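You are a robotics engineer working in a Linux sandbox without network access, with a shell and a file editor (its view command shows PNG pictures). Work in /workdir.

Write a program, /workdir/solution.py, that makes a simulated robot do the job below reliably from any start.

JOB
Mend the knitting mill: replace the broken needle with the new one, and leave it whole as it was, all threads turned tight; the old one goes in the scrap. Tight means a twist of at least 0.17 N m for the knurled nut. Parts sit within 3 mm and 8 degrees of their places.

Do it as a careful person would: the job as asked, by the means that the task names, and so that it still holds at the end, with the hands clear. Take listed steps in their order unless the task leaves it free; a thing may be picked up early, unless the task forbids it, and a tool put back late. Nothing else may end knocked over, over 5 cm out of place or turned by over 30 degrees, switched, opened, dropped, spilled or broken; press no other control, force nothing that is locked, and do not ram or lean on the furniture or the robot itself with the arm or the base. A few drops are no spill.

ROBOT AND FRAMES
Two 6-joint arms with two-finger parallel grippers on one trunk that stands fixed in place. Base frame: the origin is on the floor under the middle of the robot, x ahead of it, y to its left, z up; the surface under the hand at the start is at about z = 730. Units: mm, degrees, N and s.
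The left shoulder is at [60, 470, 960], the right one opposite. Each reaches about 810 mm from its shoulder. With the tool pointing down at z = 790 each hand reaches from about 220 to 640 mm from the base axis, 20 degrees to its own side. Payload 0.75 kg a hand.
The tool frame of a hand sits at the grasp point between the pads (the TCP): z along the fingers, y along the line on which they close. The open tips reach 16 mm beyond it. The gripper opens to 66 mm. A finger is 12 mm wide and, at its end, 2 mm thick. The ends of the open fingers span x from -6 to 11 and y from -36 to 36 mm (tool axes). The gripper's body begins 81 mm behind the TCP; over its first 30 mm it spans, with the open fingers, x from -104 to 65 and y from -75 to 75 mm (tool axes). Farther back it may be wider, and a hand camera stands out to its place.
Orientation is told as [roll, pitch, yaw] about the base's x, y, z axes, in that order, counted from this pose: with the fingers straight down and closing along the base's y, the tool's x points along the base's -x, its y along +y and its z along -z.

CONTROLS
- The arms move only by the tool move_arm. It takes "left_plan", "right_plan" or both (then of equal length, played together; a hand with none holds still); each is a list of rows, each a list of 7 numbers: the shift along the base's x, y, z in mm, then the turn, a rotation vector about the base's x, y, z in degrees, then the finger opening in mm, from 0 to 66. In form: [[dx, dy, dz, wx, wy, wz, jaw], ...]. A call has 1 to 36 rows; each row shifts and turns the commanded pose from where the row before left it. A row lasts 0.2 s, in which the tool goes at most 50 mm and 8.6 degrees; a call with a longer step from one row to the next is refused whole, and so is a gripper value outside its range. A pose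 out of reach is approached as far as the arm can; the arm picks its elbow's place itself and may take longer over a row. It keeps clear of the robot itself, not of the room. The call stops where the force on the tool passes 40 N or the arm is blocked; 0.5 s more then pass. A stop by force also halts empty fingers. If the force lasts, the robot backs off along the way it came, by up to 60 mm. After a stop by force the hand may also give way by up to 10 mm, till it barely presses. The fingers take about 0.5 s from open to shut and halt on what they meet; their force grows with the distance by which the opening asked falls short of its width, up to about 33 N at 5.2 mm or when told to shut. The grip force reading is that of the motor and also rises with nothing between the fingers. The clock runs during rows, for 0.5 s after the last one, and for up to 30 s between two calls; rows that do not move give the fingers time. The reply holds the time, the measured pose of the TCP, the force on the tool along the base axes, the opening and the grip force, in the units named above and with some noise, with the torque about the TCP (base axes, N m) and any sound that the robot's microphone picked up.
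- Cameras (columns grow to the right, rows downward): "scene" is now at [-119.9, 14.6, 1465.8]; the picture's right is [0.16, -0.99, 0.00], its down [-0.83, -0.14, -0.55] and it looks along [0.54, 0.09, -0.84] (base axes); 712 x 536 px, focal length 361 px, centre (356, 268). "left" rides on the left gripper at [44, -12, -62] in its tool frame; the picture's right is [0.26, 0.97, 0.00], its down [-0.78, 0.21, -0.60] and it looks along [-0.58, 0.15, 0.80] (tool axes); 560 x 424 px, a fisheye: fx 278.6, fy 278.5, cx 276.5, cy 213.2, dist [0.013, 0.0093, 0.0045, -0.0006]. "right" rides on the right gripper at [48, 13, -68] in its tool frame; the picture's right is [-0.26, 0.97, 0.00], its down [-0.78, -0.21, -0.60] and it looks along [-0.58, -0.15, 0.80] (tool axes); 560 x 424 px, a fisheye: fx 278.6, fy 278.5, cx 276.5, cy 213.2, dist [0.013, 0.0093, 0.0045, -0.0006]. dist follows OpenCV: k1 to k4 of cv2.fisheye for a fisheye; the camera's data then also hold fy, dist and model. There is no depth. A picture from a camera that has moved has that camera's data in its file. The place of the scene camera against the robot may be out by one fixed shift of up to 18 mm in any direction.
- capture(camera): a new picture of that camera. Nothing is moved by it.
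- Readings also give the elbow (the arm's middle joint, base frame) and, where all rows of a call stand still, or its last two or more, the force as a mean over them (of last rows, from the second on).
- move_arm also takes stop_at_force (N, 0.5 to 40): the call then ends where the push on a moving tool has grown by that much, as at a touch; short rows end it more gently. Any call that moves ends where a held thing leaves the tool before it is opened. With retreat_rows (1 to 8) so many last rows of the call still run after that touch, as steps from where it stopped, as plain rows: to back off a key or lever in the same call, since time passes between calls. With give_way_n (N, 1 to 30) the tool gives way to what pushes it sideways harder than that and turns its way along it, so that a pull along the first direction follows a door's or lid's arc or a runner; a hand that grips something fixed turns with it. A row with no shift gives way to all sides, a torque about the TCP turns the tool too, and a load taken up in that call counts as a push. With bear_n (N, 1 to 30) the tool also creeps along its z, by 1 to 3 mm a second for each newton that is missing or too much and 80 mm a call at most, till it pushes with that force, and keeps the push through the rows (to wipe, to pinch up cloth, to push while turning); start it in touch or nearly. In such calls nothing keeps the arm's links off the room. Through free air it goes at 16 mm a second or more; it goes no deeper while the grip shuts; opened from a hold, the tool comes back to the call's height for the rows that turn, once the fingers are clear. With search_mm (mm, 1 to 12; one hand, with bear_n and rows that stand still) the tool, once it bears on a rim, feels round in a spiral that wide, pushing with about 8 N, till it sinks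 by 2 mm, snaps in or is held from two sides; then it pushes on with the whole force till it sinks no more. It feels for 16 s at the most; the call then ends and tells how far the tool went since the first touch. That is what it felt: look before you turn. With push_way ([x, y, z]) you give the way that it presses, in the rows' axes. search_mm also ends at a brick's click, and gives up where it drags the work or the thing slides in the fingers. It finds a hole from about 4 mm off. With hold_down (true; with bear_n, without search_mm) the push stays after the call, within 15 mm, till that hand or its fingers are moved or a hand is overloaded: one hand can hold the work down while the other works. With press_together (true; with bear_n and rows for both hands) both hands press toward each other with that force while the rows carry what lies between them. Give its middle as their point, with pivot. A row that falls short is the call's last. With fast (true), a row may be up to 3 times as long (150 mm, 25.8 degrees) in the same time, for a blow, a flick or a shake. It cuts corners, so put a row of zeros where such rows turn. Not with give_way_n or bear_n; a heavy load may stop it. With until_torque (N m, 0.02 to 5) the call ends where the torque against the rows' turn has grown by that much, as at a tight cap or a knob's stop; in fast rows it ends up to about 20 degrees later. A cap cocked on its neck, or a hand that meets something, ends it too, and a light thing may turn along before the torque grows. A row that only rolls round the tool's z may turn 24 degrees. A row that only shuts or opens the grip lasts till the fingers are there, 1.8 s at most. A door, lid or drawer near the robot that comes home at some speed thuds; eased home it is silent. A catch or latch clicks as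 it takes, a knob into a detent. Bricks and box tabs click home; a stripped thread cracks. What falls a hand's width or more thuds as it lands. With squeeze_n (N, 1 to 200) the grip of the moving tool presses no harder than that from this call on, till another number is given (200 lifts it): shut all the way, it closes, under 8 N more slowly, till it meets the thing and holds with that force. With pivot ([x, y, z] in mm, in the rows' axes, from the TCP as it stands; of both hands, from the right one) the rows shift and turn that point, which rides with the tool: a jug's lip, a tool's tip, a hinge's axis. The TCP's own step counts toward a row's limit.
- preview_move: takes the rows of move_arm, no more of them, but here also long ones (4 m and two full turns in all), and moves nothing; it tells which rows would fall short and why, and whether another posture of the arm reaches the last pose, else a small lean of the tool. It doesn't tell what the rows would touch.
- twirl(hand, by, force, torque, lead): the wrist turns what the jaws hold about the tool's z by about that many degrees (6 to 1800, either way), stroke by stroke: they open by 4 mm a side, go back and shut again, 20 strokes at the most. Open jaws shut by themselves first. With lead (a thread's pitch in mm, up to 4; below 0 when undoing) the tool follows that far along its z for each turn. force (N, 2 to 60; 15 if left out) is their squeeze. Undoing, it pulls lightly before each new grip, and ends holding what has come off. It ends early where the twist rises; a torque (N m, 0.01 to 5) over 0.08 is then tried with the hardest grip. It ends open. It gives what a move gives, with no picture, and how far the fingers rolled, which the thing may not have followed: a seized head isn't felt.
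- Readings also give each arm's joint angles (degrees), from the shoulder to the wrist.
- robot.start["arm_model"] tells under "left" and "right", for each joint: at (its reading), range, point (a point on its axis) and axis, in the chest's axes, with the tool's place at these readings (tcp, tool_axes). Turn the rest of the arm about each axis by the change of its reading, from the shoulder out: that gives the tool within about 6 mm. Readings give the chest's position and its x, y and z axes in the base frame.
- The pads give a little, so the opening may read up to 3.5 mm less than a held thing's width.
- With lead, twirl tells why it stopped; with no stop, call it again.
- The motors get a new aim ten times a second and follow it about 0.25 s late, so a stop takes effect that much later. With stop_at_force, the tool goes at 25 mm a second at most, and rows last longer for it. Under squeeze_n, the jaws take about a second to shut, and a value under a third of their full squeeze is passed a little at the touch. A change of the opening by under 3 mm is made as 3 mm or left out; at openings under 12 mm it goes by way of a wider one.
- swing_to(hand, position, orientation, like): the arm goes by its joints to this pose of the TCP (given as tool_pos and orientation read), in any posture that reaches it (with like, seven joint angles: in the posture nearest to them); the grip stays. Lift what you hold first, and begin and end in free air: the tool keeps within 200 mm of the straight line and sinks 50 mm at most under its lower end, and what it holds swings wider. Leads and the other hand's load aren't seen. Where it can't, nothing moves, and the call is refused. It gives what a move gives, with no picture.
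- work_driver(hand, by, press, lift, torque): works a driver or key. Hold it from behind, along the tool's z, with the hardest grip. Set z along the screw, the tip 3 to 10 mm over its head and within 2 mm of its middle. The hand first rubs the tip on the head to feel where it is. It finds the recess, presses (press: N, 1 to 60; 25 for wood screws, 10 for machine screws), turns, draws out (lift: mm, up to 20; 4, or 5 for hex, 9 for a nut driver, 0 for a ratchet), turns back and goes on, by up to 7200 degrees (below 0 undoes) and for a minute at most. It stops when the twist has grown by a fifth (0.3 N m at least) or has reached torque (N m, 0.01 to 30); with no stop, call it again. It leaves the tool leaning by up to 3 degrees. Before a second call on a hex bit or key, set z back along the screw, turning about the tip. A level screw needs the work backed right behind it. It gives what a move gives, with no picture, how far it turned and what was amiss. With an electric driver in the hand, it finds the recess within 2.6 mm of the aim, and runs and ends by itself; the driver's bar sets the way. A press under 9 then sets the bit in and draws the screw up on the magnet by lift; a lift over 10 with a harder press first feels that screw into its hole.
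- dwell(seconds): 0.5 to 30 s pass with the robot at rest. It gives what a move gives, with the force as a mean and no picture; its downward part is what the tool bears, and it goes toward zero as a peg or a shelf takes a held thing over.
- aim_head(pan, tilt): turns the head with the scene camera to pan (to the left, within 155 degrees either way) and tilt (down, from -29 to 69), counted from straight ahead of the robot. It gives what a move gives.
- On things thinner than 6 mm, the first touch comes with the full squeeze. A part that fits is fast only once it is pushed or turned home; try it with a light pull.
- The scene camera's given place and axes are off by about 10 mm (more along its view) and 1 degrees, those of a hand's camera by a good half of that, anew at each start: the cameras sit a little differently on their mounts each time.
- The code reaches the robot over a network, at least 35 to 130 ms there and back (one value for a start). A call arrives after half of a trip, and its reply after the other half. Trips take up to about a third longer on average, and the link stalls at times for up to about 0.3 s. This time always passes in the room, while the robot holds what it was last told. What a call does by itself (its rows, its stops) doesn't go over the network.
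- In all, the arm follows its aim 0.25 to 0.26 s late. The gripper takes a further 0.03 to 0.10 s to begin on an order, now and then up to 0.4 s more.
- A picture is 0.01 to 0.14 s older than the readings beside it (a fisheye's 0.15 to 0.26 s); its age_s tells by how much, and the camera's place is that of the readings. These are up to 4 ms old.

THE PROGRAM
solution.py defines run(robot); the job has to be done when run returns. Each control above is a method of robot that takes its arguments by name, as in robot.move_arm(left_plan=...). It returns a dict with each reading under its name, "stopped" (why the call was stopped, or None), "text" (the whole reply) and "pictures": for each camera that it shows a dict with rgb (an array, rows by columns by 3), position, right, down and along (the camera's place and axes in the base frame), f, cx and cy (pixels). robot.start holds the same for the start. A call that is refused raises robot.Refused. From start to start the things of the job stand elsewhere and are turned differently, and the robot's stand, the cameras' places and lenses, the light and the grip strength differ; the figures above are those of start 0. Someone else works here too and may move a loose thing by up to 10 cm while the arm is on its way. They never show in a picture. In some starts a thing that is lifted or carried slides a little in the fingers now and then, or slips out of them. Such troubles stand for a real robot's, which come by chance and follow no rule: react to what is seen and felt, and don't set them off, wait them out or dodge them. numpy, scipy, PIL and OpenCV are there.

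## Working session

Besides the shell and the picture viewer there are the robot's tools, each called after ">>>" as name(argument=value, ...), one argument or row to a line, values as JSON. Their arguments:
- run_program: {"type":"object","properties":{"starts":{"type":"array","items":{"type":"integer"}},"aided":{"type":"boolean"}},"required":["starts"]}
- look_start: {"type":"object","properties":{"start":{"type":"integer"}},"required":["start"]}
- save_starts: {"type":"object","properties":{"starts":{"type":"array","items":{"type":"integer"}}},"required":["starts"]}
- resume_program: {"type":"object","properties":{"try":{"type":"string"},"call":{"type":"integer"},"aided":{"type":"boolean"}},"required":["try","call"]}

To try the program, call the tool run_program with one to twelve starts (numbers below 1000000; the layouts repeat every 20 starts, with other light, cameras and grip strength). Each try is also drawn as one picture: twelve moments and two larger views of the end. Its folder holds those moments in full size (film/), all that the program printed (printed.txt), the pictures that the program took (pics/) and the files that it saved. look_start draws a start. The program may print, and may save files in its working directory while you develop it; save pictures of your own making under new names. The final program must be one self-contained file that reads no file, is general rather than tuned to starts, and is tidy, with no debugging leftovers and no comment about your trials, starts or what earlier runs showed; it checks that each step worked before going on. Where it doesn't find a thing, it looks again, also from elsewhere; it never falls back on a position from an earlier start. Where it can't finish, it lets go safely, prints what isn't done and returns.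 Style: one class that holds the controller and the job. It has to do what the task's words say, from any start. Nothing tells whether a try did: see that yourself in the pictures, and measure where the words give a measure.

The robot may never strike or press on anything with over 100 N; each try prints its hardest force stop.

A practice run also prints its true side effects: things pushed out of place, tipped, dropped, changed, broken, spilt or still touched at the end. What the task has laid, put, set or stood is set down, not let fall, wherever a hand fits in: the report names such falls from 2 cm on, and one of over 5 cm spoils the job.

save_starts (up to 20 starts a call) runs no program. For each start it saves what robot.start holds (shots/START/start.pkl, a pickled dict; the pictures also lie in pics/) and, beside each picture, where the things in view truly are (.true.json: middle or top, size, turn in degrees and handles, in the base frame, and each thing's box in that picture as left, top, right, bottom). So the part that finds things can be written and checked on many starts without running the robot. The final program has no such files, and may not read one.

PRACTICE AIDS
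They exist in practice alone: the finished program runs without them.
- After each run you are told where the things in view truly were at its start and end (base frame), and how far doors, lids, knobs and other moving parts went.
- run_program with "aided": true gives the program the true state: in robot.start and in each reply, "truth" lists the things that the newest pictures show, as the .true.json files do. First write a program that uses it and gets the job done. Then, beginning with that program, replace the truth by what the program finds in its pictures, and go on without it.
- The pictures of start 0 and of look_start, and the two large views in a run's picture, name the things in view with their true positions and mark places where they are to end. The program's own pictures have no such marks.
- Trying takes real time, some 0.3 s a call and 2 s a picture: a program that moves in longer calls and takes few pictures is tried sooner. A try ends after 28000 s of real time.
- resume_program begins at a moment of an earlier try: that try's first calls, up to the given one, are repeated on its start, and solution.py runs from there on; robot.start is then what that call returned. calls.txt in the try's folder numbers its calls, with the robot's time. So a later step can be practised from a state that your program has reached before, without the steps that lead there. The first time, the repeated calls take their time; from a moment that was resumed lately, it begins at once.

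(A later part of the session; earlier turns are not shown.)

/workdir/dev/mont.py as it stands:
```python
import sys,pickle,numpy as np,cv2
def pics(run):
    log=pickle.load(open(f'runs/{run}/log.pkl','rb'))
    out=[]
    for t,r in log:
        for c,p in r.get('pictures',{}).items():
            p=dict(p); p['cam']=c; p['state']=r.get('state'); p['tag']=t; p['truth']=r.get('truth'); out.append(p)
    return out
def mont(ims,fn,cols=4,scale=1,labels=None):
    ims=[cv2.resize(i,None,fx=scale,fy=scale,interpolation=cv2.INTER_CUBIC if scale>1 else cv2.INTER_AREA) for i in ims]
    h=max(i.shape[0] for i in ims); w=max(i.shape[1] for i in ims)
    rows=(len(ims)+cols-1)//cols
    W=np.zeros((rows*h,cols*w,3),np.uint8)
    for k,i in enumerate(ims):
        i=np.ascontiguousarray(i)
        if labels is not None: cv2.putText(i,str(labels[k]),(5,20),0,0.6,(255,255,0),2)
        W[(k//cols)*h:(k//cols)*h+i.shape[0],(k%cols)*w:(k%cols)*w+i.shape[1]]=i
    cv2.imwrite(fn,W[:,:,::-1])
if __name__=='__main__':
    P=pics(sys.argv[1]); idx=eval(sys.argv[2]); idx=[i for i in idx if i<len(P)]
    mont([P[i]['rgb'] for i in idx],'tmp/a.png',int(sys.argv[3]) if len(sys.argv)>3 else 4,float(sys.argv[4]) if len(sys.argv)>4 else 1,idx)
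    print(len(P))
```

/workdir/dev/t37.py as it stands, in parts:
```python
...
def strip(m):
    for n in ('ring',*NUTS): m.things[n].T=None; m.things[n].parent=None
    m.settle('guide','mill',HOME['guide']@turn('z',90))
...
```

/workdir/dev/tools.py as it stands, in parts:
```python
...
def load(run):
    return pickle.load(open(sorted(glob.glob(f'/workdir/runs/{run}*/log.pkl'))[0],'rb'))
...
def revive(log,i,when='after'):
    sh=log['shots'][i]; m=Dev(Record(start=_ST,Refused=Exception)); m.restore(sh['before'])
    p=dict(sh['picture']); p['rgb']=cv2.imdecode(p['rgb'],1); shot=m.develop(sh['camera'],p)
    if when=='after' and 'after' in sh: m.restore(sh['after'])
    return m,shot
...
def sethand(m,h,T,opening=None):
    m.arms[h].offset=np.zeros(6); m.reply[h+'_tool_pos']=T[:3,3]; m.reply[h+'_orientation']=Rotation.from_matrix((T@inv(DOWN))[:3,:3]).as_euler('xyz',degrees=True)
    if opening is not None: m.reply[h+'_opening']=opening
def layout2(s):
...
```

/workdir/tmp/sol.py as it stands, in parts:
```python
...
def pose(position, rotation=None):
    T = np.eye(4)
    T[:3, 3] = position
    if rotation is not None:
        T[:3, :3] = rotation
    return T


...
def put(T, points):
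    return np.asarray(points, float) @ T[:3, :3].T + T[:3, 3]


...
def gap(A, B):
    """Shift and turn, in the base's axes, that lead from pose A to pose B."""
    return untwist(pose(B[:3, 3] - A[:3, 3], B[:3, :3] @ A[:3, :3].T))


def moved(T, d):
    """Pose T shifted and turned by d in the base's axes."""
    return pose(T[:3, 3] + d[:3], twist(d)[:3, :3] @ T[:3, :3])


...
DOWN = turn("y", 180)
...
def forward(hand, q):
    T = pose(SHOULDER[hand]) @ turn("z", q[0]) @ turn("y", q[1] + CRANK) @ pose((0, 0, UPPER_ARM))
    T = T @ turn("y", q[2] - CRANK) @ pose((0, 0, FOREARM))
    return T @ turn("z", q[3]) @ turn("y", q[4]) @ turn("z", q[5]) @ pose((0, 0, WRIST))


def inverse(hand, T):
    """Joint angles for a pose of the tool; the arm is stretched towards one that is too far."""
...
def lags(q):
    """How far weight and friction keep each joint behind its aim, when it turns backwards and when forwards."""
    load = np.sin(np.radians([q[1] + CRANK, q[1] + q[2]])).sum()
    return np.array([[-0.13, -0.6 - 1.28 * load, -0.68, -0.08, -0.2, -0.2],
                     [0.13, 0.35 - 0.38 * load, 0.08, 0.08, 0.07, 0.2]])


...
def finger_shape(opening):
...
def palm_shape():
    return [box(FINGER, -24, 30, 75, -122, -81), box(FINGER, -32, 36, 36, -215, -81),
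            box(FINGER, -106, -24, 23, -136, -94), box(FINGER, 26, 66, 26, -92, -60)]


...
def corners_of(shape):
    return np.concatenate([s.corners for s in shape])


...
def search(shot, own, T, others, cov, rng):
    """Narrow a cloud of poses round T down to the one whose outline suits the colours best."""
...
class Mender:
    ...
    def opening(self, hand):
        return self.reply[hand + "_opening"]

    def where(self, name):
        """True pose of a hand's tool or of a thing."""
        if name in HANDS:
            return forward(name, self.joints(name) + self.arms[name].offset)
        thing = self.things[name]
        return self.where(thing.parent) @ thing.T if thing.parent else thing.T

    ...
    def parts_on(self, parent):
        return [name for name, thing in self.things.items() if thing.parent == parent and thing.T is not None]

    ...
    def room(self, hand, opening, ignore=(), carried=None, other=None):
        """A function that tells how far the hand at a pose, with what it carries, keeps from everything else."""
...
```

View /workdir/tmp/a.png

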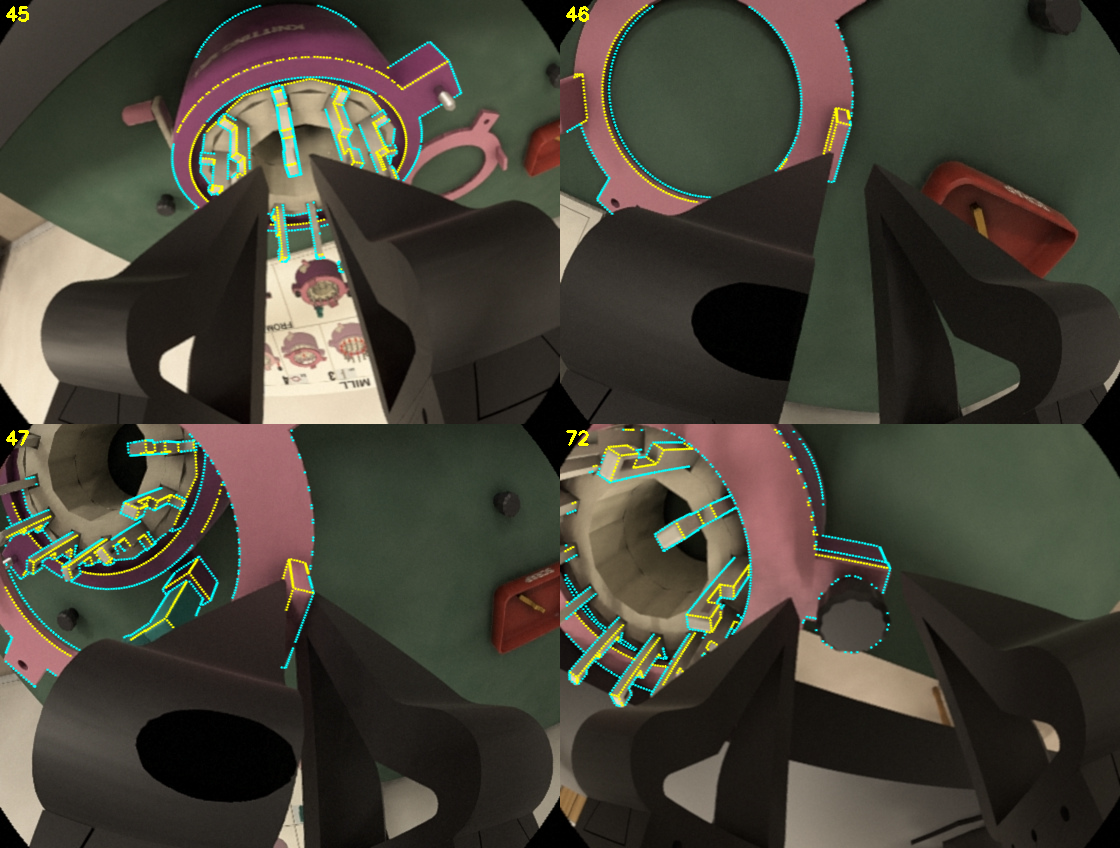

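```bash
cd /workdir && cat > dev/t62.py <<'E'
import sys; sys.path.insert(0,'dev')
from tools import *
log=load(sys.argv[1]); N=int(sys.argv[2]); i=int(sys.argv[3])
m,shot=revive(log,i,'before')
n,name,kw,r=[c for c in log['calls'] if c[0]==N][0]
h='left' if 'left_plan' in kw else 'right'
rows=np.array(kw[h+'_plan'])[:,:6]
C=[m.arms[h].command]
for row in rows[::-1]: C.insert(0,moved(C[0],-row))
cl=m.room(h,m.opening(h))
prev=[c for c in log['calls'] if c[0]<N and c[1]=='move_arm'][-1][3]
q=inverse(h,pose(prev[h+'_tool_pos'],Rotation.from_euler('xyz',prev[h+'_orientation'],degrees=True).as_matrix())@DOWN)
part=m.parts_on(h)
for a,b in zip(C,C[1:]):
    for s in (0.5,1):
        aim=inverse(h,moved(a,gap(a,b)*s)); L=lags(aim); q=np.clip(q,aim-L[1],aim-L[0])
        T=forward(h,q+m.arms[h].offset)
        print(T[:3,3].round(0),(T@m.things[part[0]].T)[:3,3].round(0) if part else '',round(cl(T),1))
print(m.where('mill')[:3,3],m.where('guide')[:3,3])
E
python dev/t62.py 036_start311 257 47; python dev/t62.py 036_start311 248 46 | awk 'NR%2==0'; ls runs/036_start311/film; for r in runs/03[0-6]*; do grep -H "pic .* \(mill\|stand\|tray\|ring\|nut\) True" $r/notes.txt 2>/dev/null | python -c "
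import sys,re
for l in sys.stdin:
    v=[float(x) for x in re.findall(r'-?\d+\.\d*',l[l.rindex('['):])]
    k=int(re.search(r'pic (\d+)',l).group(1))
    if k>7 and (v[0]**2+v[1]**2)**.5>16: print(l.strip()[:150])
"; done
```

```text
[462. 186. 797.] [483. 115. 770.] 6.5
[463. 181. 808.] [484. 110. 782.] 9.8
[463. 176. 819.] [483. 103. 794.] 11.9
[463. 170. 831.] [482.  97. 807.] 8.3
[461. 161. 842.] [478.  87. 820.] 20.6
[458. 152. 854.] [473.  78. 832.] 25.0
[452. 141. 867.] [463.  65. 845.] 12.8
[446. 129. 879.] [454.  53. 858.] -0.0
[436. 116. 890.] [440.  40. 869.] 9.8
[427. 103. 902.] [426.  27. 881.] 21.0
[415.  90. 911.] [410.  14. 890.] 30.3
[403.  77. 920.] [393.   2. 899.] 36.5
[390.  66. 926.] [376.  -8. 904.] 41.2
[378.  56. 931.] [360. -18. 909.] 46.8
[368.  48. 933.] [346. -25. 909.] 49.0
[357.  40. 934.] [332. -31. 910.] 50.3
[350.  35. 931.] [322. -35. 906.] 47.4
[342.  31. 928.] [312. -38. 903.] 45.5
[338.  28. 921.] [306. -39. 895.] 39.0
[334.  26. 914.] [301. -41. 887.] 31.5
[331.  26. 905.] [297. -40. 878.] 21.8
[328.  25. 896.] [293. -40. 868.] 12.0
[328.  25. 896.] [293. -40. 868.] 12.0
[328.  25. 896.] [293. -40. 868.] 12.0
[328.  25. 896.] [293. -40. 868.] 12.0
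[328.  25. 896.] [293. -40. 868.] 12.0
[293.8  -39.95 730.  ] [384.72  -3.37 794.  ]
[ 293.  399. 1009.]  60
[ 296.  397. 1008.]  60
[ 303.  393. 1007.]  60
[ 312.  387. 1004.]  60
[324. 378. 999.]  60
[339. 366. 992.]  60
[357. 352. 982.]  60
[375. 334. 969.]  60
[393. 314. 952.]  60
[410. 293. 932.]  60
[425. 273. 910.]  60
[436. 253. 887.]  60
[443. 236. 865.]  60
[449. 221. 846.]  60
[452. 210. 830.]  56.9
[454. 202. 818.]  44.9
[455. 197. 810.]  36.7
[455. 194. 805.]  31.1
[456. 191. 801.]  27.1
[456. 191. 801.]  27.1
[456. 191. 801.]  27.1
00_0s.png
01_40s.png
02_72s.png
03_99s.png
04_145s.png
05_211s.png
06_294s.png
07_410s.png
08_561s.png
09_657s.png
10_772s.png
11_891s.png
runs/030_start17/notes.txt:173  715 pic 29 scene spot mill True [ 248. -266.  730.   -0.    0.  -12.]
runs/030_start3/notes.txt:511 1597 pic 78 scene spot mill True [ 286. -114.  730.   -0.   -0.   75.]
runs/030_start3/notes.txt:530 1659 pic 82 scene mill True 0.61 0.47 [ -6.2 -20.4  -0.4  -0.1  -0.   -0.4]
runs/030_start3/notes.txt:549 1703 pic 85 right mill True 0.81 0.81 [-29.1   0.6   0.1   0.    0.    1.8]
runs/030_start5/notes.txt:294  863 pic 59 right spot left nut True [225. 213. 742.  81.  61. -81.]
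runs/030_start5/notes.txt:297  870 pic 60 left spot left nut True [221. 204. 730.  -0.  -0. -15.]
runs/030_start5/notes.txt:301  884 pic 62 left spot left nut True [222. 204. 730.  -0.  -0.   0.]
runs/030_start5/notes.txt:303  888 pic 63 left spot left nut True [221. 203. 730.   0.  -0.   1.]
runs/034_start201/notes.txt:166  535 pic 33 right spot right nut True [492. 147. 742.  88.  55. -88.]
runs/034_start201/notes.txt:169  542 pic 34 left spot right nut True [484. 140. 730.  -0.  -0.  -7.]
runs/034_start204/notes.txt:118  391 pic 25 left spot left nut True [379. 155. 742. -63.  73.  63.]
runs/034_start204/notes.txt:120  395 pic 26 left spot left nut True [381. 154. 742. -68.  70.  68.]
runs/034_start205/notes.txt:193  583 pic 35 right spot right nut True [ 629. -411.  742.  -37.   84.   37.]
runs/034_start205/notes.txt:201  596 pic 39 right spot right nut True [ 629. -412.  742.  -35.   85.   35.]
runs/034_start205/notes.txt:209  610 pic 43 right spot right nut True [ 629. -412.  742.  -37.   84.   37.]
runs/034_start205/notes.txt:217  623 pic 47 right spot right nut True [ 628. -412.  742.  -38.   84.   38.]
runs/034_start205/notes.txt:225  637 pic 51 right spot right nut True [ 631. -412.  742.  -37.   85.   37.]
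runs/034_start205/notes.txt:233  650 pic 55 right spot right nut True [ 629. -411.  742.  -37.   84.   37.]
runs/034_start205/notes.txt:241  664 pic 59 right spot right nut True [ 630. -412.  742.  -38.   84.   38.]
runs/034_start209/notes.txt:104  360 pic 23 left spot left nut True [532. 180. 750.  -8. 180.   0.]
runs/034_start209/notes.txt:106  364 pic 24 left spot left nut True [532. 179. 750.  -6. 180.   0.]
runs/034_start209/notes.txt:358  871 pic 68 left spot left nut True [533. 181. 750.  -3. 180.   0.]
runs/034_start209/notes.txt:360  874 pic 69 left spot left nut True [532. 181. 750.   8. 180.  -0.]
runs/034_start209/notes.txt:366  886 pic 72 left spot left nut True [533. 181. 750.  10. 180.  -0.]
runs/034_start209/notes.txt:368  889 pic 73 left spot left nut True [533. 181. 750.   4. 180.  -0.]
runs/034_start209/notes.txt:374  902 pic 76 left spot left nut True [532. 181. 750.  -1. 180.   0.]
runs/034_start209/notes.txt:376  905 pic 77 left spot left nut True [532. 181. 750.   4. 180.  -0.]
runs/034_start209/notes.txt:382  919 pic 80 left spot left nut True [532. 181. 750.  12. 180.  -0.]
runs/034_start209/notes.txt:384  921 pic 81 left spot left nut True [532. 181. 750.  -1. 180.   0.]
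runs/034_start209/notes.txt:390  935 pic 84 left spot left nut True [532. 181. 750.   2. 180.  -0.]
runs/034_start209/notes.txt:392  938 pic 85 left spot left nut True [532. 181. 750.   3. 180.  -0.]
runs/034_start209/notes.txt:398  950 pic 88 left spot left nut True [532. 180. 750. -10. 180.   0.]
runs/034_start209/notes.txt:400  953 pic 89 left spot left nut True [532. 181. 750.   0. 180.  -0.]
runs/034_start209/notes.txt:406  965 pic 92 left spot left nut True [532. 181. 750.  23. 179.  -0.]
runs/034_start209/notes.txt:408  968 pic 93 left spot left nut True [533. 181. 750.  12. 180.  -0.]
runs/034_start212/notes.txt: 67  249 pic 14 scene mill True 0.87 0.84 [36.8 -3.7  0.1  0.  -0.   2. ]
runs/034_start212/notes.txt:115  388 pic 21 scene mill True 0.83 0.79 [ 22.4  16.1   0.1  -0.   -0.  -24.7]
runs/034_start212/notes.txt:175  559 pic 28 scene mill True 0.8 0.77 [17.  -9.6 -0.1  0.  -0.  -6.1]
runs/034_start214/notes.txt:108  364 pic 23 left spot left nut True [500. 319. 730.  -0.  -0.  -4.]
runs/034_start214/notes.txt:110  368 pic 24 left spot left nut True [500. 319. 730.   0.   0.  -0.]
runs/034_start215/notes.txt:184  574 pic 35 right spot right nut True [ 390. -219.  750.    4.  180.   -0.]
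runs/034_start215/notes.txt:186  577 pic 36 right spot right nut True [ 390. -219.  750.   -8.  180.    0.]
runs/034_start215/notes.txt:320  811 pic 62 left spot ring True [ 361. -376.  730.   -0.   -0.   78.]
runs/034_start215/notes.txt:323  818 pic 63 right spot ring True [ 358. -380.  730.    0.   -0.   77.]
runs/034_start215/notes.txt:479 1239 pic 83 right spot right nut True [ 380. -218.  750.  -11.  180.    0.]
runs/034_start215/notes.txt:481 1242 pic 84 right spot right nut True [ 381. -218.  750.   -1.  180.    0.]
runs/034_start215/notes.txt:503 1279 pic 89 right spot right nut True [ 379. -218.  750.   -4.  180.    0.]
runs/034_start215/notes.txt:505 1282 pic 90 right spot right nut True [ 379. -219.  750.  -20.  179.    0.]
runs/034_start215/notes.txt:526 1318 pic 95 right spot right nut True [ 381. -219.  750.   -7.  180.    0.]
runs/034_start215/notes.txt:528 1321 pic 96 right spot right nut True [ 380. -219.  750.  -15.  179.    0.]
runs/034_start215/notes.txt:550 1358 pic 101 right spot right nut True [ 382. -218.  750.   14.  179.   -0.]
runs/034_start215/notes.txt:552 1361 pic 102 right spot right nut True [ 382. -218.  750.   -7.  180.    0.]
runs/034_start215/notes.txt:573 1395 pic 107 right spot right nut True [ 382. -218.  750.   -2.  180.    0.]
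runs/034_start215/notes.txt:575 1398 pic 108 right spot right nut True [ 382. -218.  750.  -11.  180.    0.]
runs/034_start215/notes.txt:596 1434 pic 113 right spot right nut True [ 380. -219.  750.    6.  180.   -0.]
runs/034_start215/notes.txt:598 1437 pic 114 right spot right nut True [ 380. -219.  750.  -23.  178.    0.]
runs/034_start215/notes.txt:621 1473 pic 119 right spot right nut True [ 380. -220.  750.  -18.  179.    0.]
runs/034_start215/notes.txt:623 1475 pic 120 right spot right nut True [ 380. -220.  750.  -15.  179.    0.]
runs/035_start201/notes.txt:185  760 pic 38 right spot right nut True [454.  23. 742.  82.  60. -82.]
runs/035_start201/notes.txt:193  786 pic 41 right spot right nut True [454.  18. 750.  11. 180.  -0.]
runs/035_start201/notes.txt:222  860 pic 54 right spot right nut True [452.  15. 750.  -8. 180.   0.]
runs/035_start201/notes.txt:225  870 pic 55 left spot right nut True [453.  20. 742.  36.  85. -36.]
runs/035_start201/notes.txt:423 1550 pic 87 left spot right nut True [197.  25. 742.  83.  59. -83.]
runs/035_start201/notes.txt:433 1572 pic 92 left spot right nut True [453.   5. 742. -80.  62.  80.]
runs/035_start201/notes.txt:440 1590 pic 95 right spot right nut True [450.  15. 750. -14. 179.   0.]
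runs/035_start201/notes.txt:454 1630 pic 100 right spot right nut True [ 460.   24.  742.  104.   38. -104.]
runs/035_start201/notes.txt:498 1733 pic 118 right spot right nut True [452.  17. 750.   9. 180.  -0.]
runs/035_start201/notes.txt:506 1753 pic 121 right spot right nut True [453.  19. 750.  -2. 180.   0.]
runs/035_start201/notes.txt:533 1811 pic 132 left spot right nut True [ 465.   14.  742. -125.    5.  125.]
runs/035_start201/notes.txt:552 1856 pic 140 right spot right nut True [457.  23. 742.  93.  50. -93.]
runs/035_start201/notes.txt:557 1869 pic 142 left spot right nut True [ 366.  130.  742.  124.    8. -124.]
runs/035_start201/notes.txt:575 1909 pic 149 left spot right nut True [177. 222. 742.  -1.  90.   1.]
runs/035_start201/notes.txt:595 1953 pic 158 left spot right nut True [452.   6. 742. -78.  63.  78.]
runs/035_start201/notes.txt:602 1971 pic 161 right spot right nut True [451.  15. 750. -12. 180.   0.]
runs/035_start201/notes.txt:616 2009 pic 166 right spot right nut True [453.  18. 750.  -9. 180.   0.]
runs/035_start201/notes.txt:631 2042 pic 172 left spot right nut True [360. 149. 742.  -2.  90.   2.]
runs/035_start201/notes.txt:662 2114 pic 185 right spot right nut True [452.  18. 750.   9. 180.  -0.]
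runs/035_start201/notes.txt:670 2134 pic 188 right spot right nut True [453.  19. 750. -14. 179.   0.]
runs/035_start201/notes.txt:697 2190 pic 199 left spot right nut True [ 465.   16.  742. -127.    0.  127.]
runs/035_start201/notes.txt:716 2233 pic 207 right spot right nut True [451.  17. 750.   7. 180.  -0.]
runs/035_start201/notes.txt:737 2279 pic 215 left spot right nut True [177. 222. 742.  -0.  90.   0.]
runs/035_start201/notes.txt:757 2319 pic 224 left spot right nut True [452.   6. 742. -79.  62.  79.]
runs/035_start201/notes.txt:764 2335 pic 227 right spot right nut True [453.  23. 742.  80.  62. -80.]
runs/035_start201/notes.txt:778 2371 pic 232 right spot right nut True [ 460.   23.  742.  105.   37. -105.]
runs/035_start202/notes.txt:209  816 pic 39 right spot ring True [ 384. -260.  730.    0.   -0.   52.]
runs/035_start202/notes.txt:211  822 pic 40 right spot ring True [ 384. -262.  730.    0.    0.   52.]
runs/035_start202/notes.txt:422 1539 pic 68 right spot right nut True [534. -35. 742. -36.  85.  36.]
runs/035_start202/notes.txt:424 1545 pic 69 right spot right nut True [544. -25. 730.  -0.  -0.  -3.]
runs/035_start202/notes.txt:451 1599 pic 75 right spot right nut True [ 439. -152.  742.  -69.   70.   69.]
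runs/035_start202/notes.txt:453 1603 pic 76 right spot right nut True [ 438. -151.  742.  -67.   71.   67.]
runs/035_start202/notes.txt:487 1719 pic 83 left spot right nut True [381. 404. 750.   9. 180.  -0.]
runs/035_start202/notes.txt:489 1724 pic 84 left spot right nut True [381. 404. 750.  10. 180.  -0.]
runs/035_start205/notes.txt:240  936 pic 57 left spot right nut True [ 324.   39.  742.  119.   16. -119.]
runs/035_start205/notes.txt:293 1105 pic 80 left spot right nut True [355. 188. 742. -17.  89.  17.]
runs/035_start207/notes.txt:424 1511 pic 79 left spot left nut True [ 431.  -17.  742.  127.    2. -127.]
runs/035_start207/notes.txt:469 1627 pic 99 left spot left nut True [481. -69. 742. -38.  84.  38.]
runs/035_start207/notes.txt:481 1657 pic 103 left spot left nut True [ 379.   -2.  742.  120.   15. -120.]
runs/035_start207/notes.txt:606 1952 pic 161 left spot left nut True [356.  -3. 742.  10.  90. -10.]
runs/035_start207/notes.txt:641 2033 pic 178 left spot left nut True [406.  -5. 742.  46.  81. -46.]
runs/035_start207/notes.txt:682 2129 pic 196 left spot left nut True [ 450.  -57.  742. -103.   39.  103.]
runs/035_start207/notes.txt:701 2179 pic 203 right spot left nut True [393.  90. 742.  24.  88. -24.]
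runs/035_start208/notes.txt:207  813 pic 38 left spot ring True [496. 476. 730.  -0.   0.  85.]
runs/035_start208/notes.txt:209  818 pic 39 left spot ring True [495. 478. 730.   0.  -0.  85.]
runs/035_start208/notes.txt:292 1068 pic 57 left spot ring True [488. 194. 730.  -0.  -0.  31.]
runs/035_start208/notes.txt:368 1302 pic 94 left spot ring True [484. 195. 730.  -0.   0.  33.]
runs/035_start208/notes.txt:407 1412 pic 113 left spot ring True [489. 195. 730.  -0.   0.  31.]
runs/035_start208/notes.txt:415 1436 pic 117 left spot ring True [497. 191. 730.   0.   0.  27.]
runs/035_start208/notes.txt:442 1509 pic 130 left spot ring True [492. 179. 730.   0.  -0.  -4.]
runs/035_start208/notes.txt:487 1643 pic 152 left spot ring True [479. 192. 730.   0.  -0.  37.]
runs/035_start208/notes.txt:526 1741 pic 171 left spot ring True [488. 195. 730.  -0.   0.  31.]
runs/035_start208/notes.txt:534 1763 pic 175 left spot ring True [498. 191. 730.   0.   0.  28.]
runs/035_start209/notes.txt:125  575 pic 23 left spot left nut True [ 543.  205.  742. -115.   22.  115.]
runs/035_start209/notes.txt:127  580 pic 24 left spot left nut True [ 542.  204.  742. -120.   15.  120.]
runs/035_start209/notes.txt:328 1187 pic 60 left spot left nut True [ 542.  204.  742. -116.   20.  116.]
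runs/035_start209/notes.txt:330 1194 pic 61 left spot left nut True [ 542.  205.  742. -117.   20.  117.]
runs/035_start209/notes.txt:336 1226 pic 64 left spot left nut True [ 542.  205.  742. -118.   19.  118.]
runs/035_start209/notes.txt:338 1230 pic 65 left spot left nut True [ 543.  206.  742. -119.   16.  119.]
runs/035_start209/notes.txt:344 1260 pic 68 left spot left nut True [ 542.  206.  742. -120.   14.  120.]
runs/035_start209/notes.txt:346 1265 pic 69 left spot left nut True [534. 208. 750.  -9. 180.   0.]
runs/035_start209/notes.txt:352 1292 pic 72 left spot left nut True [ 543.  206.  742. -119.   17.  119.]
runs/035_start209/notes.txt:354 1296 pic 73 left spot left nut True [ 543.  205.  742. -117.   20.  117.]
runs/035_start209/notes.txt:360 1323 pic 76 left spot left nut True [ 543.  205.  742. -119.   16.  119.]
runs/035_start209/notes.txt:362 1326 pic 77 left spot left nut True [ 543.  206.  742. -119.   16.  119.]
runs/035_start209/notes.txt:370 1356 pic 81 left spot left nut True [ 542.  204.  742. -113.   25.  113.]
runs/035_start209/notes.txt:372 1360 pic 82 left spot left nut True [535. 208. 750.  -1. 180.   0.]
runs/035_start209/notes.txt:399 1425 pic 87 left spot left nut True [539. 390. 730.  -0.  -0.   2.]
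runs/035_start209/notes.txt:401 1430 pic 88 left spot left nut True [ 550.  397.  742.  113.   26. -113.]
runs/035_start212/notes.txt:157  740 pic 28 left spot left nut True [486. 311. 730.   0.   0.  -1.]
runs/035_start212/notes.txt:159  745 pic 29 left spot left nut True [486. 310. 730.   0.   0.   1.]
runs/035_start214/notes.txt:108  488 pic 23 left spot left nut True [500. 318. 730.  -0.  -0.  -3.]
runs/035_start214/notes.txt:110  494 pic 24 left spot left nut True [501. 318. 730.  -0.  -0.   1.]
runs/035_start215/notes.txt:197  818 pic 38 right spot right nut True [ 361. -220.  730.   -0.   -0.   -0.]
runs/035_start215/notes.txt:199  823 pic 39 right spot right nut True [ 361. -221.  730.   -0.   -0.   -3.]
runs/035_start218/notes.txt:328 1194 pic 59 left spot ring True [341. 160. 730.  -0.  -0.  34.]
runs/035_start218/notes.txt:330 1202 pic 60 left spot ring True [341. 159. 730.  -0.   0.  34.]
runs/035_start219/notes.txt:307 1115 pic 58 left spot left nut True [448. 491. 742. -16.  89.  16.]
runs/035_start219/notes.txt:309 1120 pic 59 left spot left nut True [448. 490. 742. -16.  89.  16.]
runs/035_start219/notes.txt:349 1279 pic 68 right spot left nut True [ 360. -339.  750.   -6.  180.    0.]
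runs/035_start219/notes.txt:351 1285 pic 69 right spot left nut True [ 361. -339.  750.   -1.  180.    0.]
runs/036_start303/notes.txt:186  634 pic 38 left spot ring True [413. 119. 730.   0.   0.  43.]
runs/036_start303/notes.txt:188  639 pic 39 left spot ring True [416. 120. 730.   0.  -0.  44.]
runs/036_start311/notes.txt:258  790 pic 47 left mill True 0.68 0.7 [-49.6  -4.2  -1.6   0.2   0.   -6. ]
```

```bash
cd /workdir && for r in 302 303 304; do echo == $r; grep -B8 -A10 -m1 "TROUBLE" runs/036_start$r/notes.txt | cut -c1-330; done
```

```text
== 302
368 1081 pic 67 left mill True 0.68 0.58 [ 1.5  1.5  0.2 -0.  -0.  -0.5]
369 1085   ! move_arm ['t: 644.0', "left hand out of reach, approached as far as the arm can: row 1 (row 1: the arm would meet the robot's body; short by 20.0 mm and 6.0 degrees)"]
370 1088   ! move_arm ['t: 644.8', "left hand out of reach, approached as far as the arm can: row 1 (row 1: the arm would meet the robot's body; short by 20.0 mm and 6.0 degrees)"]
371 1090   ! move_arm ['t: 645.6', "left hand out of reach, approached as far as the arm can: row 1 (row 1: the arm would meet the robot's body; short by 20.0 mm and 6.0 degrees)"]
371 1090   reach regrip False 3 [ 0.3 -3.8 -9.3] [ 0.3 -3.8 -9.3 -4.6 -1.2  0.3]
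373 1101   roll at [ -0.4  95.1 107.3] 20.7 50:0.15
375 1107   ! move_arm ['t: 651.0', "left hand out of reach, approached as far as the arm can: row 2 (row 2: the arm would meet the robot's body; short by 0.0 mm and 10.0 degrees)"]
376 1110 pic 68 left mill True 0.65 0.57 [-1.6  1.9  0.2 -0.   0.1 -4. ]
376 1110 TROUBLE Trouble('the mill has moved') ['do_up_nut', 'regrip']
376 1110 == mark trouble t 651.0
381 1126 pic 69 scene mill True 0.81 0.72 [-1.8 -1.3 -0.8  0.1 -0.1 -0.4]
381 1126 pic 69 scene tray True 0.83 0.92 [-0.  -0.4 -0.2 -0.   0.  -0. ]
381 1126 pic 69 scene stand True 0.92 1.02 [-0.4  0.3 -0.2  0.  -0.  -0. ]
383 1131 pic 70 right mill True 0.82 0.7 [-2.1 -1.4 -0.8 -0.1  0.2 -0.4]
383 1131 pic 70 right left nut True 0.9 0.83 [-0.1  0.2 -1.8 -0.3 -0.3  0.1]
383 1131 == mark recovered t 666.6
385 1137 pic 71 right mill True 0.75 0.63 [ 0.6 -0.2  0.  -0.  -0.1  0. ]
388 1141   ! move_arm ['t: 679.4', "right hand out of reach, approached as far as the arm can: row 5 (row 5: the arm would meet the robot's body; short by 0.0 mm and 22.0 degrees)"]
389 1142 pic 72 right mill True 0.67 0.55 [-0.2 -0.4  0.6  0.1 -0.1 -0.2]
== 303
168  601   draw -0.0 [-0.5  1.1 17.3  0.3  0.   0.1] [-2.6, 2.6, -9.3] 5.0
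169  602 pic 34 left mill True 0.92 0.82 [-0.1 -0.6  0.1 -0.1  0.   0.1]
169  602 pic 34 left ring True 0.87 0.6 [ 0.3 -0.1 -0.3  0.4 -0.2 -0.1]
172  606   reach rise True 3 [-0.2  1.2 -1.8] [ 0.6 -0.2 -0.5 -0.1 -0.2  0.2]
173  608 pic 35 left mill True 0.9 0.77 [-0.   0.1 -0.1  0.  -0.  -0. ]
173  608 pic 35 left ring True 0.73 0.56 [ 0.   0.  -0.   0.  -0.1 -0. ]
175  610   reach rise True 2 [  0.7  -0.2 -11.5] [ 0.5 -0.4  0.4 -0.   0.   0.1]
177  617   ! move_arm ['t: 361.9', 'stopped in row 12 (left hand): the held thing left the tool; the commanded pose is now the measured one']
177  617 TROUBLE Trouble('the left arm was stopped on its way') ['take_ring_off', 'park', 'travel']
177  617 == mark trouble t 361.9
180  621 pic 36 scene mill True 0.79 0.67 [-0.1  0.  -0.6 -0.   0.   0.1]
180  621 pic 36 scene tray True 0.82 0.91 [-0.  -0.6 -0.9  0.1  0.  -0.3]
180  621 pic 36 scene stand True 0.81 0.81 [-0.1 -0.1 -0.2  0.  -0.  -0.3]
183  626 pic 37 right mill True 0.58 0.37 [ 0.1 -1.3  1.  -0.  -0.   0.2]
183  626 pic 37 right ring False 0.19 0.18 [ 0. -0. -0. -0. -0. -0.]
186  634 pic 38 left spot ring True [413. 119. 730.   0.   0.  43.]
188  639 pic 39 left spot ring True [416. 120. 730.   0.  -0.  44.]
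188  639 == mark recovered t 386.4
188  639 == mark take_ring_off ring t 386.4
== 304
181  655   draw -0.0 [-0.5  0.2 17.6 -0.2  0.2 -0.1] [-0.5, -0.9, -9.2] 5.0
182  656 pic 35 right mill True 0.87 0.83 [-0.1 -0.2  0.  -0.   0.   0. ]
182  656 pic 35 right ring True 0.85 0.9 [-0.4  0.3  0.2  0.   0.1 -0.1]
185  660   reach rise True 3 [-1.  -0.1 -1.4] [ 0.6  0.7  0.2  0.1 -0.1 -0.2]
186  661 pic 36 right mill True 0.85 0.84 [-0.1 -0.   0.1 -0.  -0.   0. ]
186  661 pic 36 right ring True 0.84 0.89 [-0.  0. -0.  0. -0. -0.]
189  666   reach rise True 3 [  0.6   0.7 -11. ] [ 0.3 -0.6 -0.8  0.  -0.1  0.2]
190  668   ! move_arm ['t: 375.8', 'stopped in row 4 (right hand): the held thing left the tool; the commanded pose is now the measured one']
190  668 TROUBLE Trouble("the ring isn't between the fingers") ['take_ring_off', 'park', 'pick_up', 'lift', 'check_grip']
190  668 == mark trouble t 375.8
195  674 pic 37 scene mill True 0.56 0.49 [ 0.5 -0.9  0.4 -0.1 -0.2  0.3]
195  674 pic 37 scene tray True 0.89 0.99 [ 0.7 -0.6 -1.   0.   0.1  0.1]
195  674 pic 37 scene stand True 0.88 0.72 [-0.   0.1 -0.1  0.   0.  -0. ]
197  678 pic 38 right mill True 0.9 0.89 [-0.2 -0.1  0.2 -0.  -0.   0.1]
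197  678 pic 38 right ring True 0.87 0.98 [-0.1  0.1  0.  -0.1  0.1  0.4]
197  678 == mark recovered t 388.7
197  679 grip right ring [ 57.  48.  28.  -0.  -0. -50.] [53. 33. 84. -0. 63. 79.]
199  682 pic 39 right mill True 0.87 0.81 [ 0.1  0.  -0.   0.  -0.  -0. ]
206  690   draw -0.0 [ 0.7 -0.1  7.3 -0.  -0.  -0.1] [0.2, -1.4, -9.1] 5.0
```

```bash
cd /workdir && grep -c "meet the robot" runs/036_start302/notes.txt; cat > dev/t63.py <<'E'
import sys,re; sys.path.insert(0,'dev')
from tools import *
log=load(sys.argv[1]); a,b=int(sys.argv[2]),int(sys.argv[3])
for n,name,kw,r in log['calls']:
    if a<=n<=b and name!='capture':
        h='left' if 'left_plan' in kw or kw.get('hand')=='left' else 'right'
        T=pose(r[h+'_tool_pos'],Rotation.from_euler('xyz',r[h+'_orientation'],degrees=True).as_matrix())@DOWN
        rows=np.array(kw.get(h+'_plan',np.zeros((1,7))))
        o=re.search(r'row (\d+): (.{12}).*short by (.*) degrees',r['text'])
        print(n,h[0],len(rows),rows[:,:6].sum(0).round(0),T[:3,3].round(0),np.round(r[h+'_orientation']),'w',round(inverse(h,T)[5]),'o',round(r[h+'_opening']),'fx',round(put(T,corners_of(finger_shape(r[h+'_opening'])[::3]))[:,0].min()),'px',round(put(T,corners_of(palm_shape()))[:,0].min()),(o.group(1),o.group(3)) if o else '')
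E
grep "meet the robot" runs/036_start302/notes.txt | awk '{printf $1" "}'; echo; python dev/t63.py 036_start302 335 412
```

```text
20
315 339 343 345 346 347 351 353 354 355 359 361 362 363 367 369 370 371 375 388 
335 l 12 [   0.    0.    0.    2.  -25. -214.] [198. -47. 850.] [   2.   -3. -123.] w 49 o 21 fx 158 px 122 
336 l 4 [0. 0. 0. 0. 0. 0.] [198. -47. 850.] [   2.   -3. -123.] w 49 o 38 fx 151 px 121 
337 l 12 [  0.   0.   0.  -2.  25. 214.] [198. -48. 851.] [ 0.  4. 91.] w -165 o 38 fx 154 px 123 
339 l 3 [ -4.   5. -28.   2.   1.  -0.] [198. -48. 848.] [ 0.  4. 91.] w -166 o 38 fx 153 px 122 ('1', '4.0 mm and 0.0')
340 l 4 [0. 0. 0. 0. 0. 0.] [197. -47. 848.] [ 0.  4. 91.] w -166 o 21 fx 161 px 122 
341 l 12 [   0.    0.    0.    3.  -26. -214.] [198. -47. 848.] [   5.   -7. -124.] w 51 o 21 fx 157 px 120 
342 l 4 [0. 0. 0. 0. 0. 0.] [197. -47. 848.] [   5.   -8. -124.] w 51 o 38 fx 150 px 119 
343 l 12 [  0.   0.   0.  -3.  26. 213.] [199. -48. 847.] [  2.  -9. -98.] w 25 o 38 fx 154 px 119 ('2', '0.0 mm and 17.0')
345 l 3 [ -5.   2. -20.   2.   2.  -1.] [199. -48. 847.] [  2.  -9. -98.] w 25 o 38 fx 154 px 119 ('1', '21.0 mm and 3.0')
346 l 3 [ -5.   2. -20.   2.   2.  -1.] [199. -48. 847.] [  2.  -9. -98.] w 25 o 38 fx 154 px 119 ('1', '21.0 mm and 3.0')
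347 l 3 [ -5.   2. -20.   2.   2.  -1.] [199. -48. 847.] [  2.  -9. -98.] w 25 o 38 fx 154 px 119 ('1', '21.0 mm and 3.0')
348 l 4 [0. 0. 0. 0. 0. 0.] [198. -48. 847.] [  2.  -9. -98.] w 24 o 21 fx 161 px 119 
349 l 4 [  0.   0.   0.   1.  -3. -26.] [197. -47. 846.] [   4.   -7. -124.] w 51 o 21 fx 157 px 119 
350 l 4 [0. 0. 0. 0. 0. 0.] [198. -47. 846.] [   5.   -7. -125.] w 51 o 38 fx 150 px 119 
351 l 12 [  0.   0.   0.  -7.  26. 213.] [198. -47. 844.] [   2.   -8. -100.] w 27 o 38 fx 153 px 119 ('2', '0.0 mm and 18.0')
353 l 3 [ -5.   3. -18.   3.   2.  -1.] [198. -47. 844.] [   2.   -8. -100.] w 26 o 38 fx 152 px 118 ('1', '19.0 mm and 4.0')
354 l 3 [ -5.   3. -18.   3.   3.  -1.] [198. -47. 844.] [   2.   -8. -100.] w 26 o 38 fx 152 px 118 ('1', '19.0 mm and 4.0')
355 l 3 [ -5.   3. -18.   3.   3.  -1.] [198. -47. 844.] [   2.   -8. -100.] w 26 o 38 fx 152 px 118 ('1', '19.0 mm and 4.0')
356 l 4 [0. 0. 0. 0. 0. 0.] [198. -47. 844.] [   2.   -8. -100.] w 26 o 21 fx 160 px 118 
357 l 4 [  0.   0.   0.   1.  -3. -25.] [197. -46. 844.] [   5.   -6. -125.] w 51 o 21 fx 156 px 117 
358 l 4 [0. 0. 0. 0. 0. 0.] [196. -46. 844.] [   4.   -6. -125.] w 52 o 37 fx 149 px 116 
359 l 12 [  0.   0.   0. -11.  27. 213.] [198. -46. 841.] [  1.  -8. -95.] w 21 o 37 fx 154 px 120 ('2', '0.0 mm and 13.0')
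361 l 3 [ -7.   6. -15.   3.   4.  -1.] [198. -46. 841.] [  1.  -8. -95.] w 21 o 37 fx 154 px 120 ('1', '17.0 mm and 5.0')
362 l 3 [ -7.   6. -15.   3.   4.  -1.] [198. -46. 841.] [  1.  -8. -95.] w 21 o 37 fx 154 px 120 ('1', '18.0 mm and 5.0')
363 l 3 [ -7.   6. -15.   3.   4.  -1.] [198. -46. 841.] [  1.  -8. -95.] w 21 o 37 fx 154 px 120 ('1', '17.0 mm and 5.0')
364 l 4 [0. 0. 0. 0. 0. 0.] [198. -47. 840.] [  2.  -8. -95.] w 21 o 21 fx 162 px 119 
365 l 4 [  0.   0.   0.   2.  -4. -30.] [197. -45. 840.] [   4.   -6. -125.] w 51 o 21 fx 156 px 116 
366 l 4 [0. 0. 0. 0. 0. 0.] [197. -45. 841.] [   4.   -6. -125.] w 51 o 38 fx 149 px 116 
367 l 12 [  0.   0.   0. -14.  29. 212.] [198. -48. 839.] [  2.  -8. -97.] w 23 o 38 fx 153 px 118 ('2', '0.0 mm and 14.0')
369 l 3 [ -8.  12. -14.   5.   4.  -0.] [198. -48. 839.] [  2.  -8. -97.] w 22 o 38 fx 153 px 118 ('1', '20.0 mm and 6.0')
370 l 3 [ -5.  13. -14.   4.   4.  -0.] [198. -48. 839.] [  2.  -8. -97.] w 22 o 38 fx 153 px 118 ('1', '20.0 mm and 6.0')
371 l 3 [ -5.  13. -14.   4.   4.  -0.] [198. -48. 839.] [  2.  -8. -97.] w 22 o 38 fx 153 px 118 ('1', '20.0 mm and 6.0')
372 l 4 [0. 0. 0. 0. 0. 0.] [195. -48. 840.] [  2.  -8. -97.] w 22 o 21 fx 160 px 116 
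373 l 4 [  0.   0.   0.   2.  -5. -29.] [196. -44. 839.] [   4.   -5. -125.] w 50 o 21 fx 156 px 116 
374 l 4 [0. 0. 0. 0. 0. 0.] [197. -44. 840.] [   5.   -5. -125.] w 51 o 37 fx 149 px 115 
375 l 12 [  0.   0.   0. -16.  34. 212.] [197. -49. 839.] [  2.  -9. -93.] w 19 o 38 fx 153 px 118 ('2', '0.0 mm and 10.0')
377 l 4 [0. 0. 0. 0. 0. 0.] [199. -48. 839.] [  2.  -9. -92.] w 18 o 48 fx 149 px 120 
378 l 7 [-4. 16. 52. -1.  3.  1.] [192. -28. 877.] [ -2.  -8. -91.] w 19 o 48 fx 143 px 119 
379 l 1 [0. 0. 0. 0. 0. 0.] [192. -28. 877.] [ -2.  -8. -91.] w 19 o 48 fx 143 px 119 
380 l 24 [108. 426. 128.   3.   3.  77.] [ 303.  393. 1013.] [ -1.  -4. -14.] w -2 o 48 fx 270 px 227 
382 r 20 [-90. 392. -69.   2.  -0.  29.] [206. -21. 940.] [-2. -3. 43.] w 32 o 60 fx 151 px 124 
384 r 32 [ -0.  -7. -60. -10.  -1. 126.] [206. -24. 885.] [ -1.   4. 169.] w -94 o 38 fx 170 px 88 
386 r 8 [ -1.   0. -45.   0.   0.   0.] [205. -24. 840.] [ -1.   4. 169.] w -94 o 38 fx 170 px 88 
387 r 4 [0. 0. 0. 0. 0. 0.] [205. -24. 840.] [ -1.   4. 169.] w -94 o 38 fx 170 px 88 
388 r 7 [   0.    0.    0.    7.    1. -114.] [204. -25. 837.] [-4. -1. 78.] w -3 o 38 fx 154 px 117 ('5', '0.0 mm and 22.0')
390 r 3 [ 3.  9. 26.  3. -1. -0.] [205. -23. 842.] [-4. -1. 78.] w -2 o 38 fx 155 px 118 
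391 r 3 [-1. -4. -4. -1.  0.  0.] [205. -22. 842.] [-4. -1. 78.] w -3 o 38 fx 155 px 118 
392 r 3 [-0. -1. -1. -0.  0.  0.] [205. -22. 842.] [-4. -1. 78.] w -3 o 38 fx 155 px 118 
393 r 4 [0. 0. 0. 0. 0. 0.] [205. -22. 842.] [-3. -1. 78.] w -3 o 22 fx 163 px 118 
394 r 3 [  0.   0.   0.   1.   0. -12.] [205. -22. 842.] [-3. -2. 66.] w 9 o 22 fx 161 px 117 
395 r 3 [  0.   0.   0.   1.   1. -12.] [205. -23. 842.] [-3. -3. 54.] w 22 o 22 fx 162 px 119 
396 r 3 [  0.   0.   0.   1.   1. -12.] [206. -23. 842.] [-2. -3. 42.] w 34 o 22 fx 165 px 125 
397 r 3 [  0.   0.   0.   1.   1. -12.] [206. -23. 842.] [-2. -4. 30.] w 46 o 22 fx 169 px 130 
398 r 3 [  0.   0.   0.   1.   1. -12.] [206. -24. 842.] [-1. -4. 18.] w 58 o 22 fx 174 px 129 
399 r 3 [  0.   0.   0.   1.   1. -12.] [206. -24. 842.] [ 0. -4.  6.] w 70 o 22 fx 181 px 132 
400 r 3 [  0.   0.   0.   1.   1. -12.] [206. -24. 842.] [ 1. -4. -6.] w 82 o 22 fx 181 px 132 
401 r 3 [  0.   0.   0.   1.   1. -12.] [206. -24. 842.] [  2.  -4. -19.] w 94 o 22 fx 174 px 129 
402 r 3 [  0.   0.   0.   1.   1. -12.] [206. -24. 842.] [  2.  -3. -30.] w 105 o 22 fx 169 px 130 
403 r 3 [  0.   0.   0.   1.   1. -12.] [206. -24. 842.] [  3.  -3. -42.] w 118 o 22 fx 164 px 125 
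404 r 3 [ 0.  0.  0.  0.  0. -8.] [206. -26. 843.] [  2.  -2. -50.] w 126 o 22 fx 163 px 121 
405 r 4 [0. 0. 0. 0. 0. 0.] [205. -26. 843.] [  2.  -2. -50.] w 126 o 38 fx 156 px 121 
406 r 7 [  0.   0.   0.  -7.  -5. 105.] [205. -24. 842.] [-2. -2. 54.] w 21 o 38 fx 155 px 119 
408 r 4 [0. 0. 0. 0. 0. 0.] [205. -24. 842.] [-3. -2. 54.] w 21 o 21 fx 162 px 119 
409 r 3 [  0.   0.   0.   1.   0. -12.] [205. -24. 842.] [-2. -3. 43.] w 33 o 21 fx 164 px 125 
410 r 3 [  0.   0.   0.   1.   0. -12.] [205. -24. 842.] [-1. -3. 31.] w 45 o 21 fx 168 px 130 
411 r 3 [  0.   0.   0.   1.   0. -12.] [206. -24. 842.] [-1. -3. 18.] w 57 o 21 fx 174 px 129 
412 r 3 [  0.   0.   0.   1.   0. -12.] [205. -25. 842.] [-0. -4.  7.] w 69 o 21 fx 180 px 131 
```

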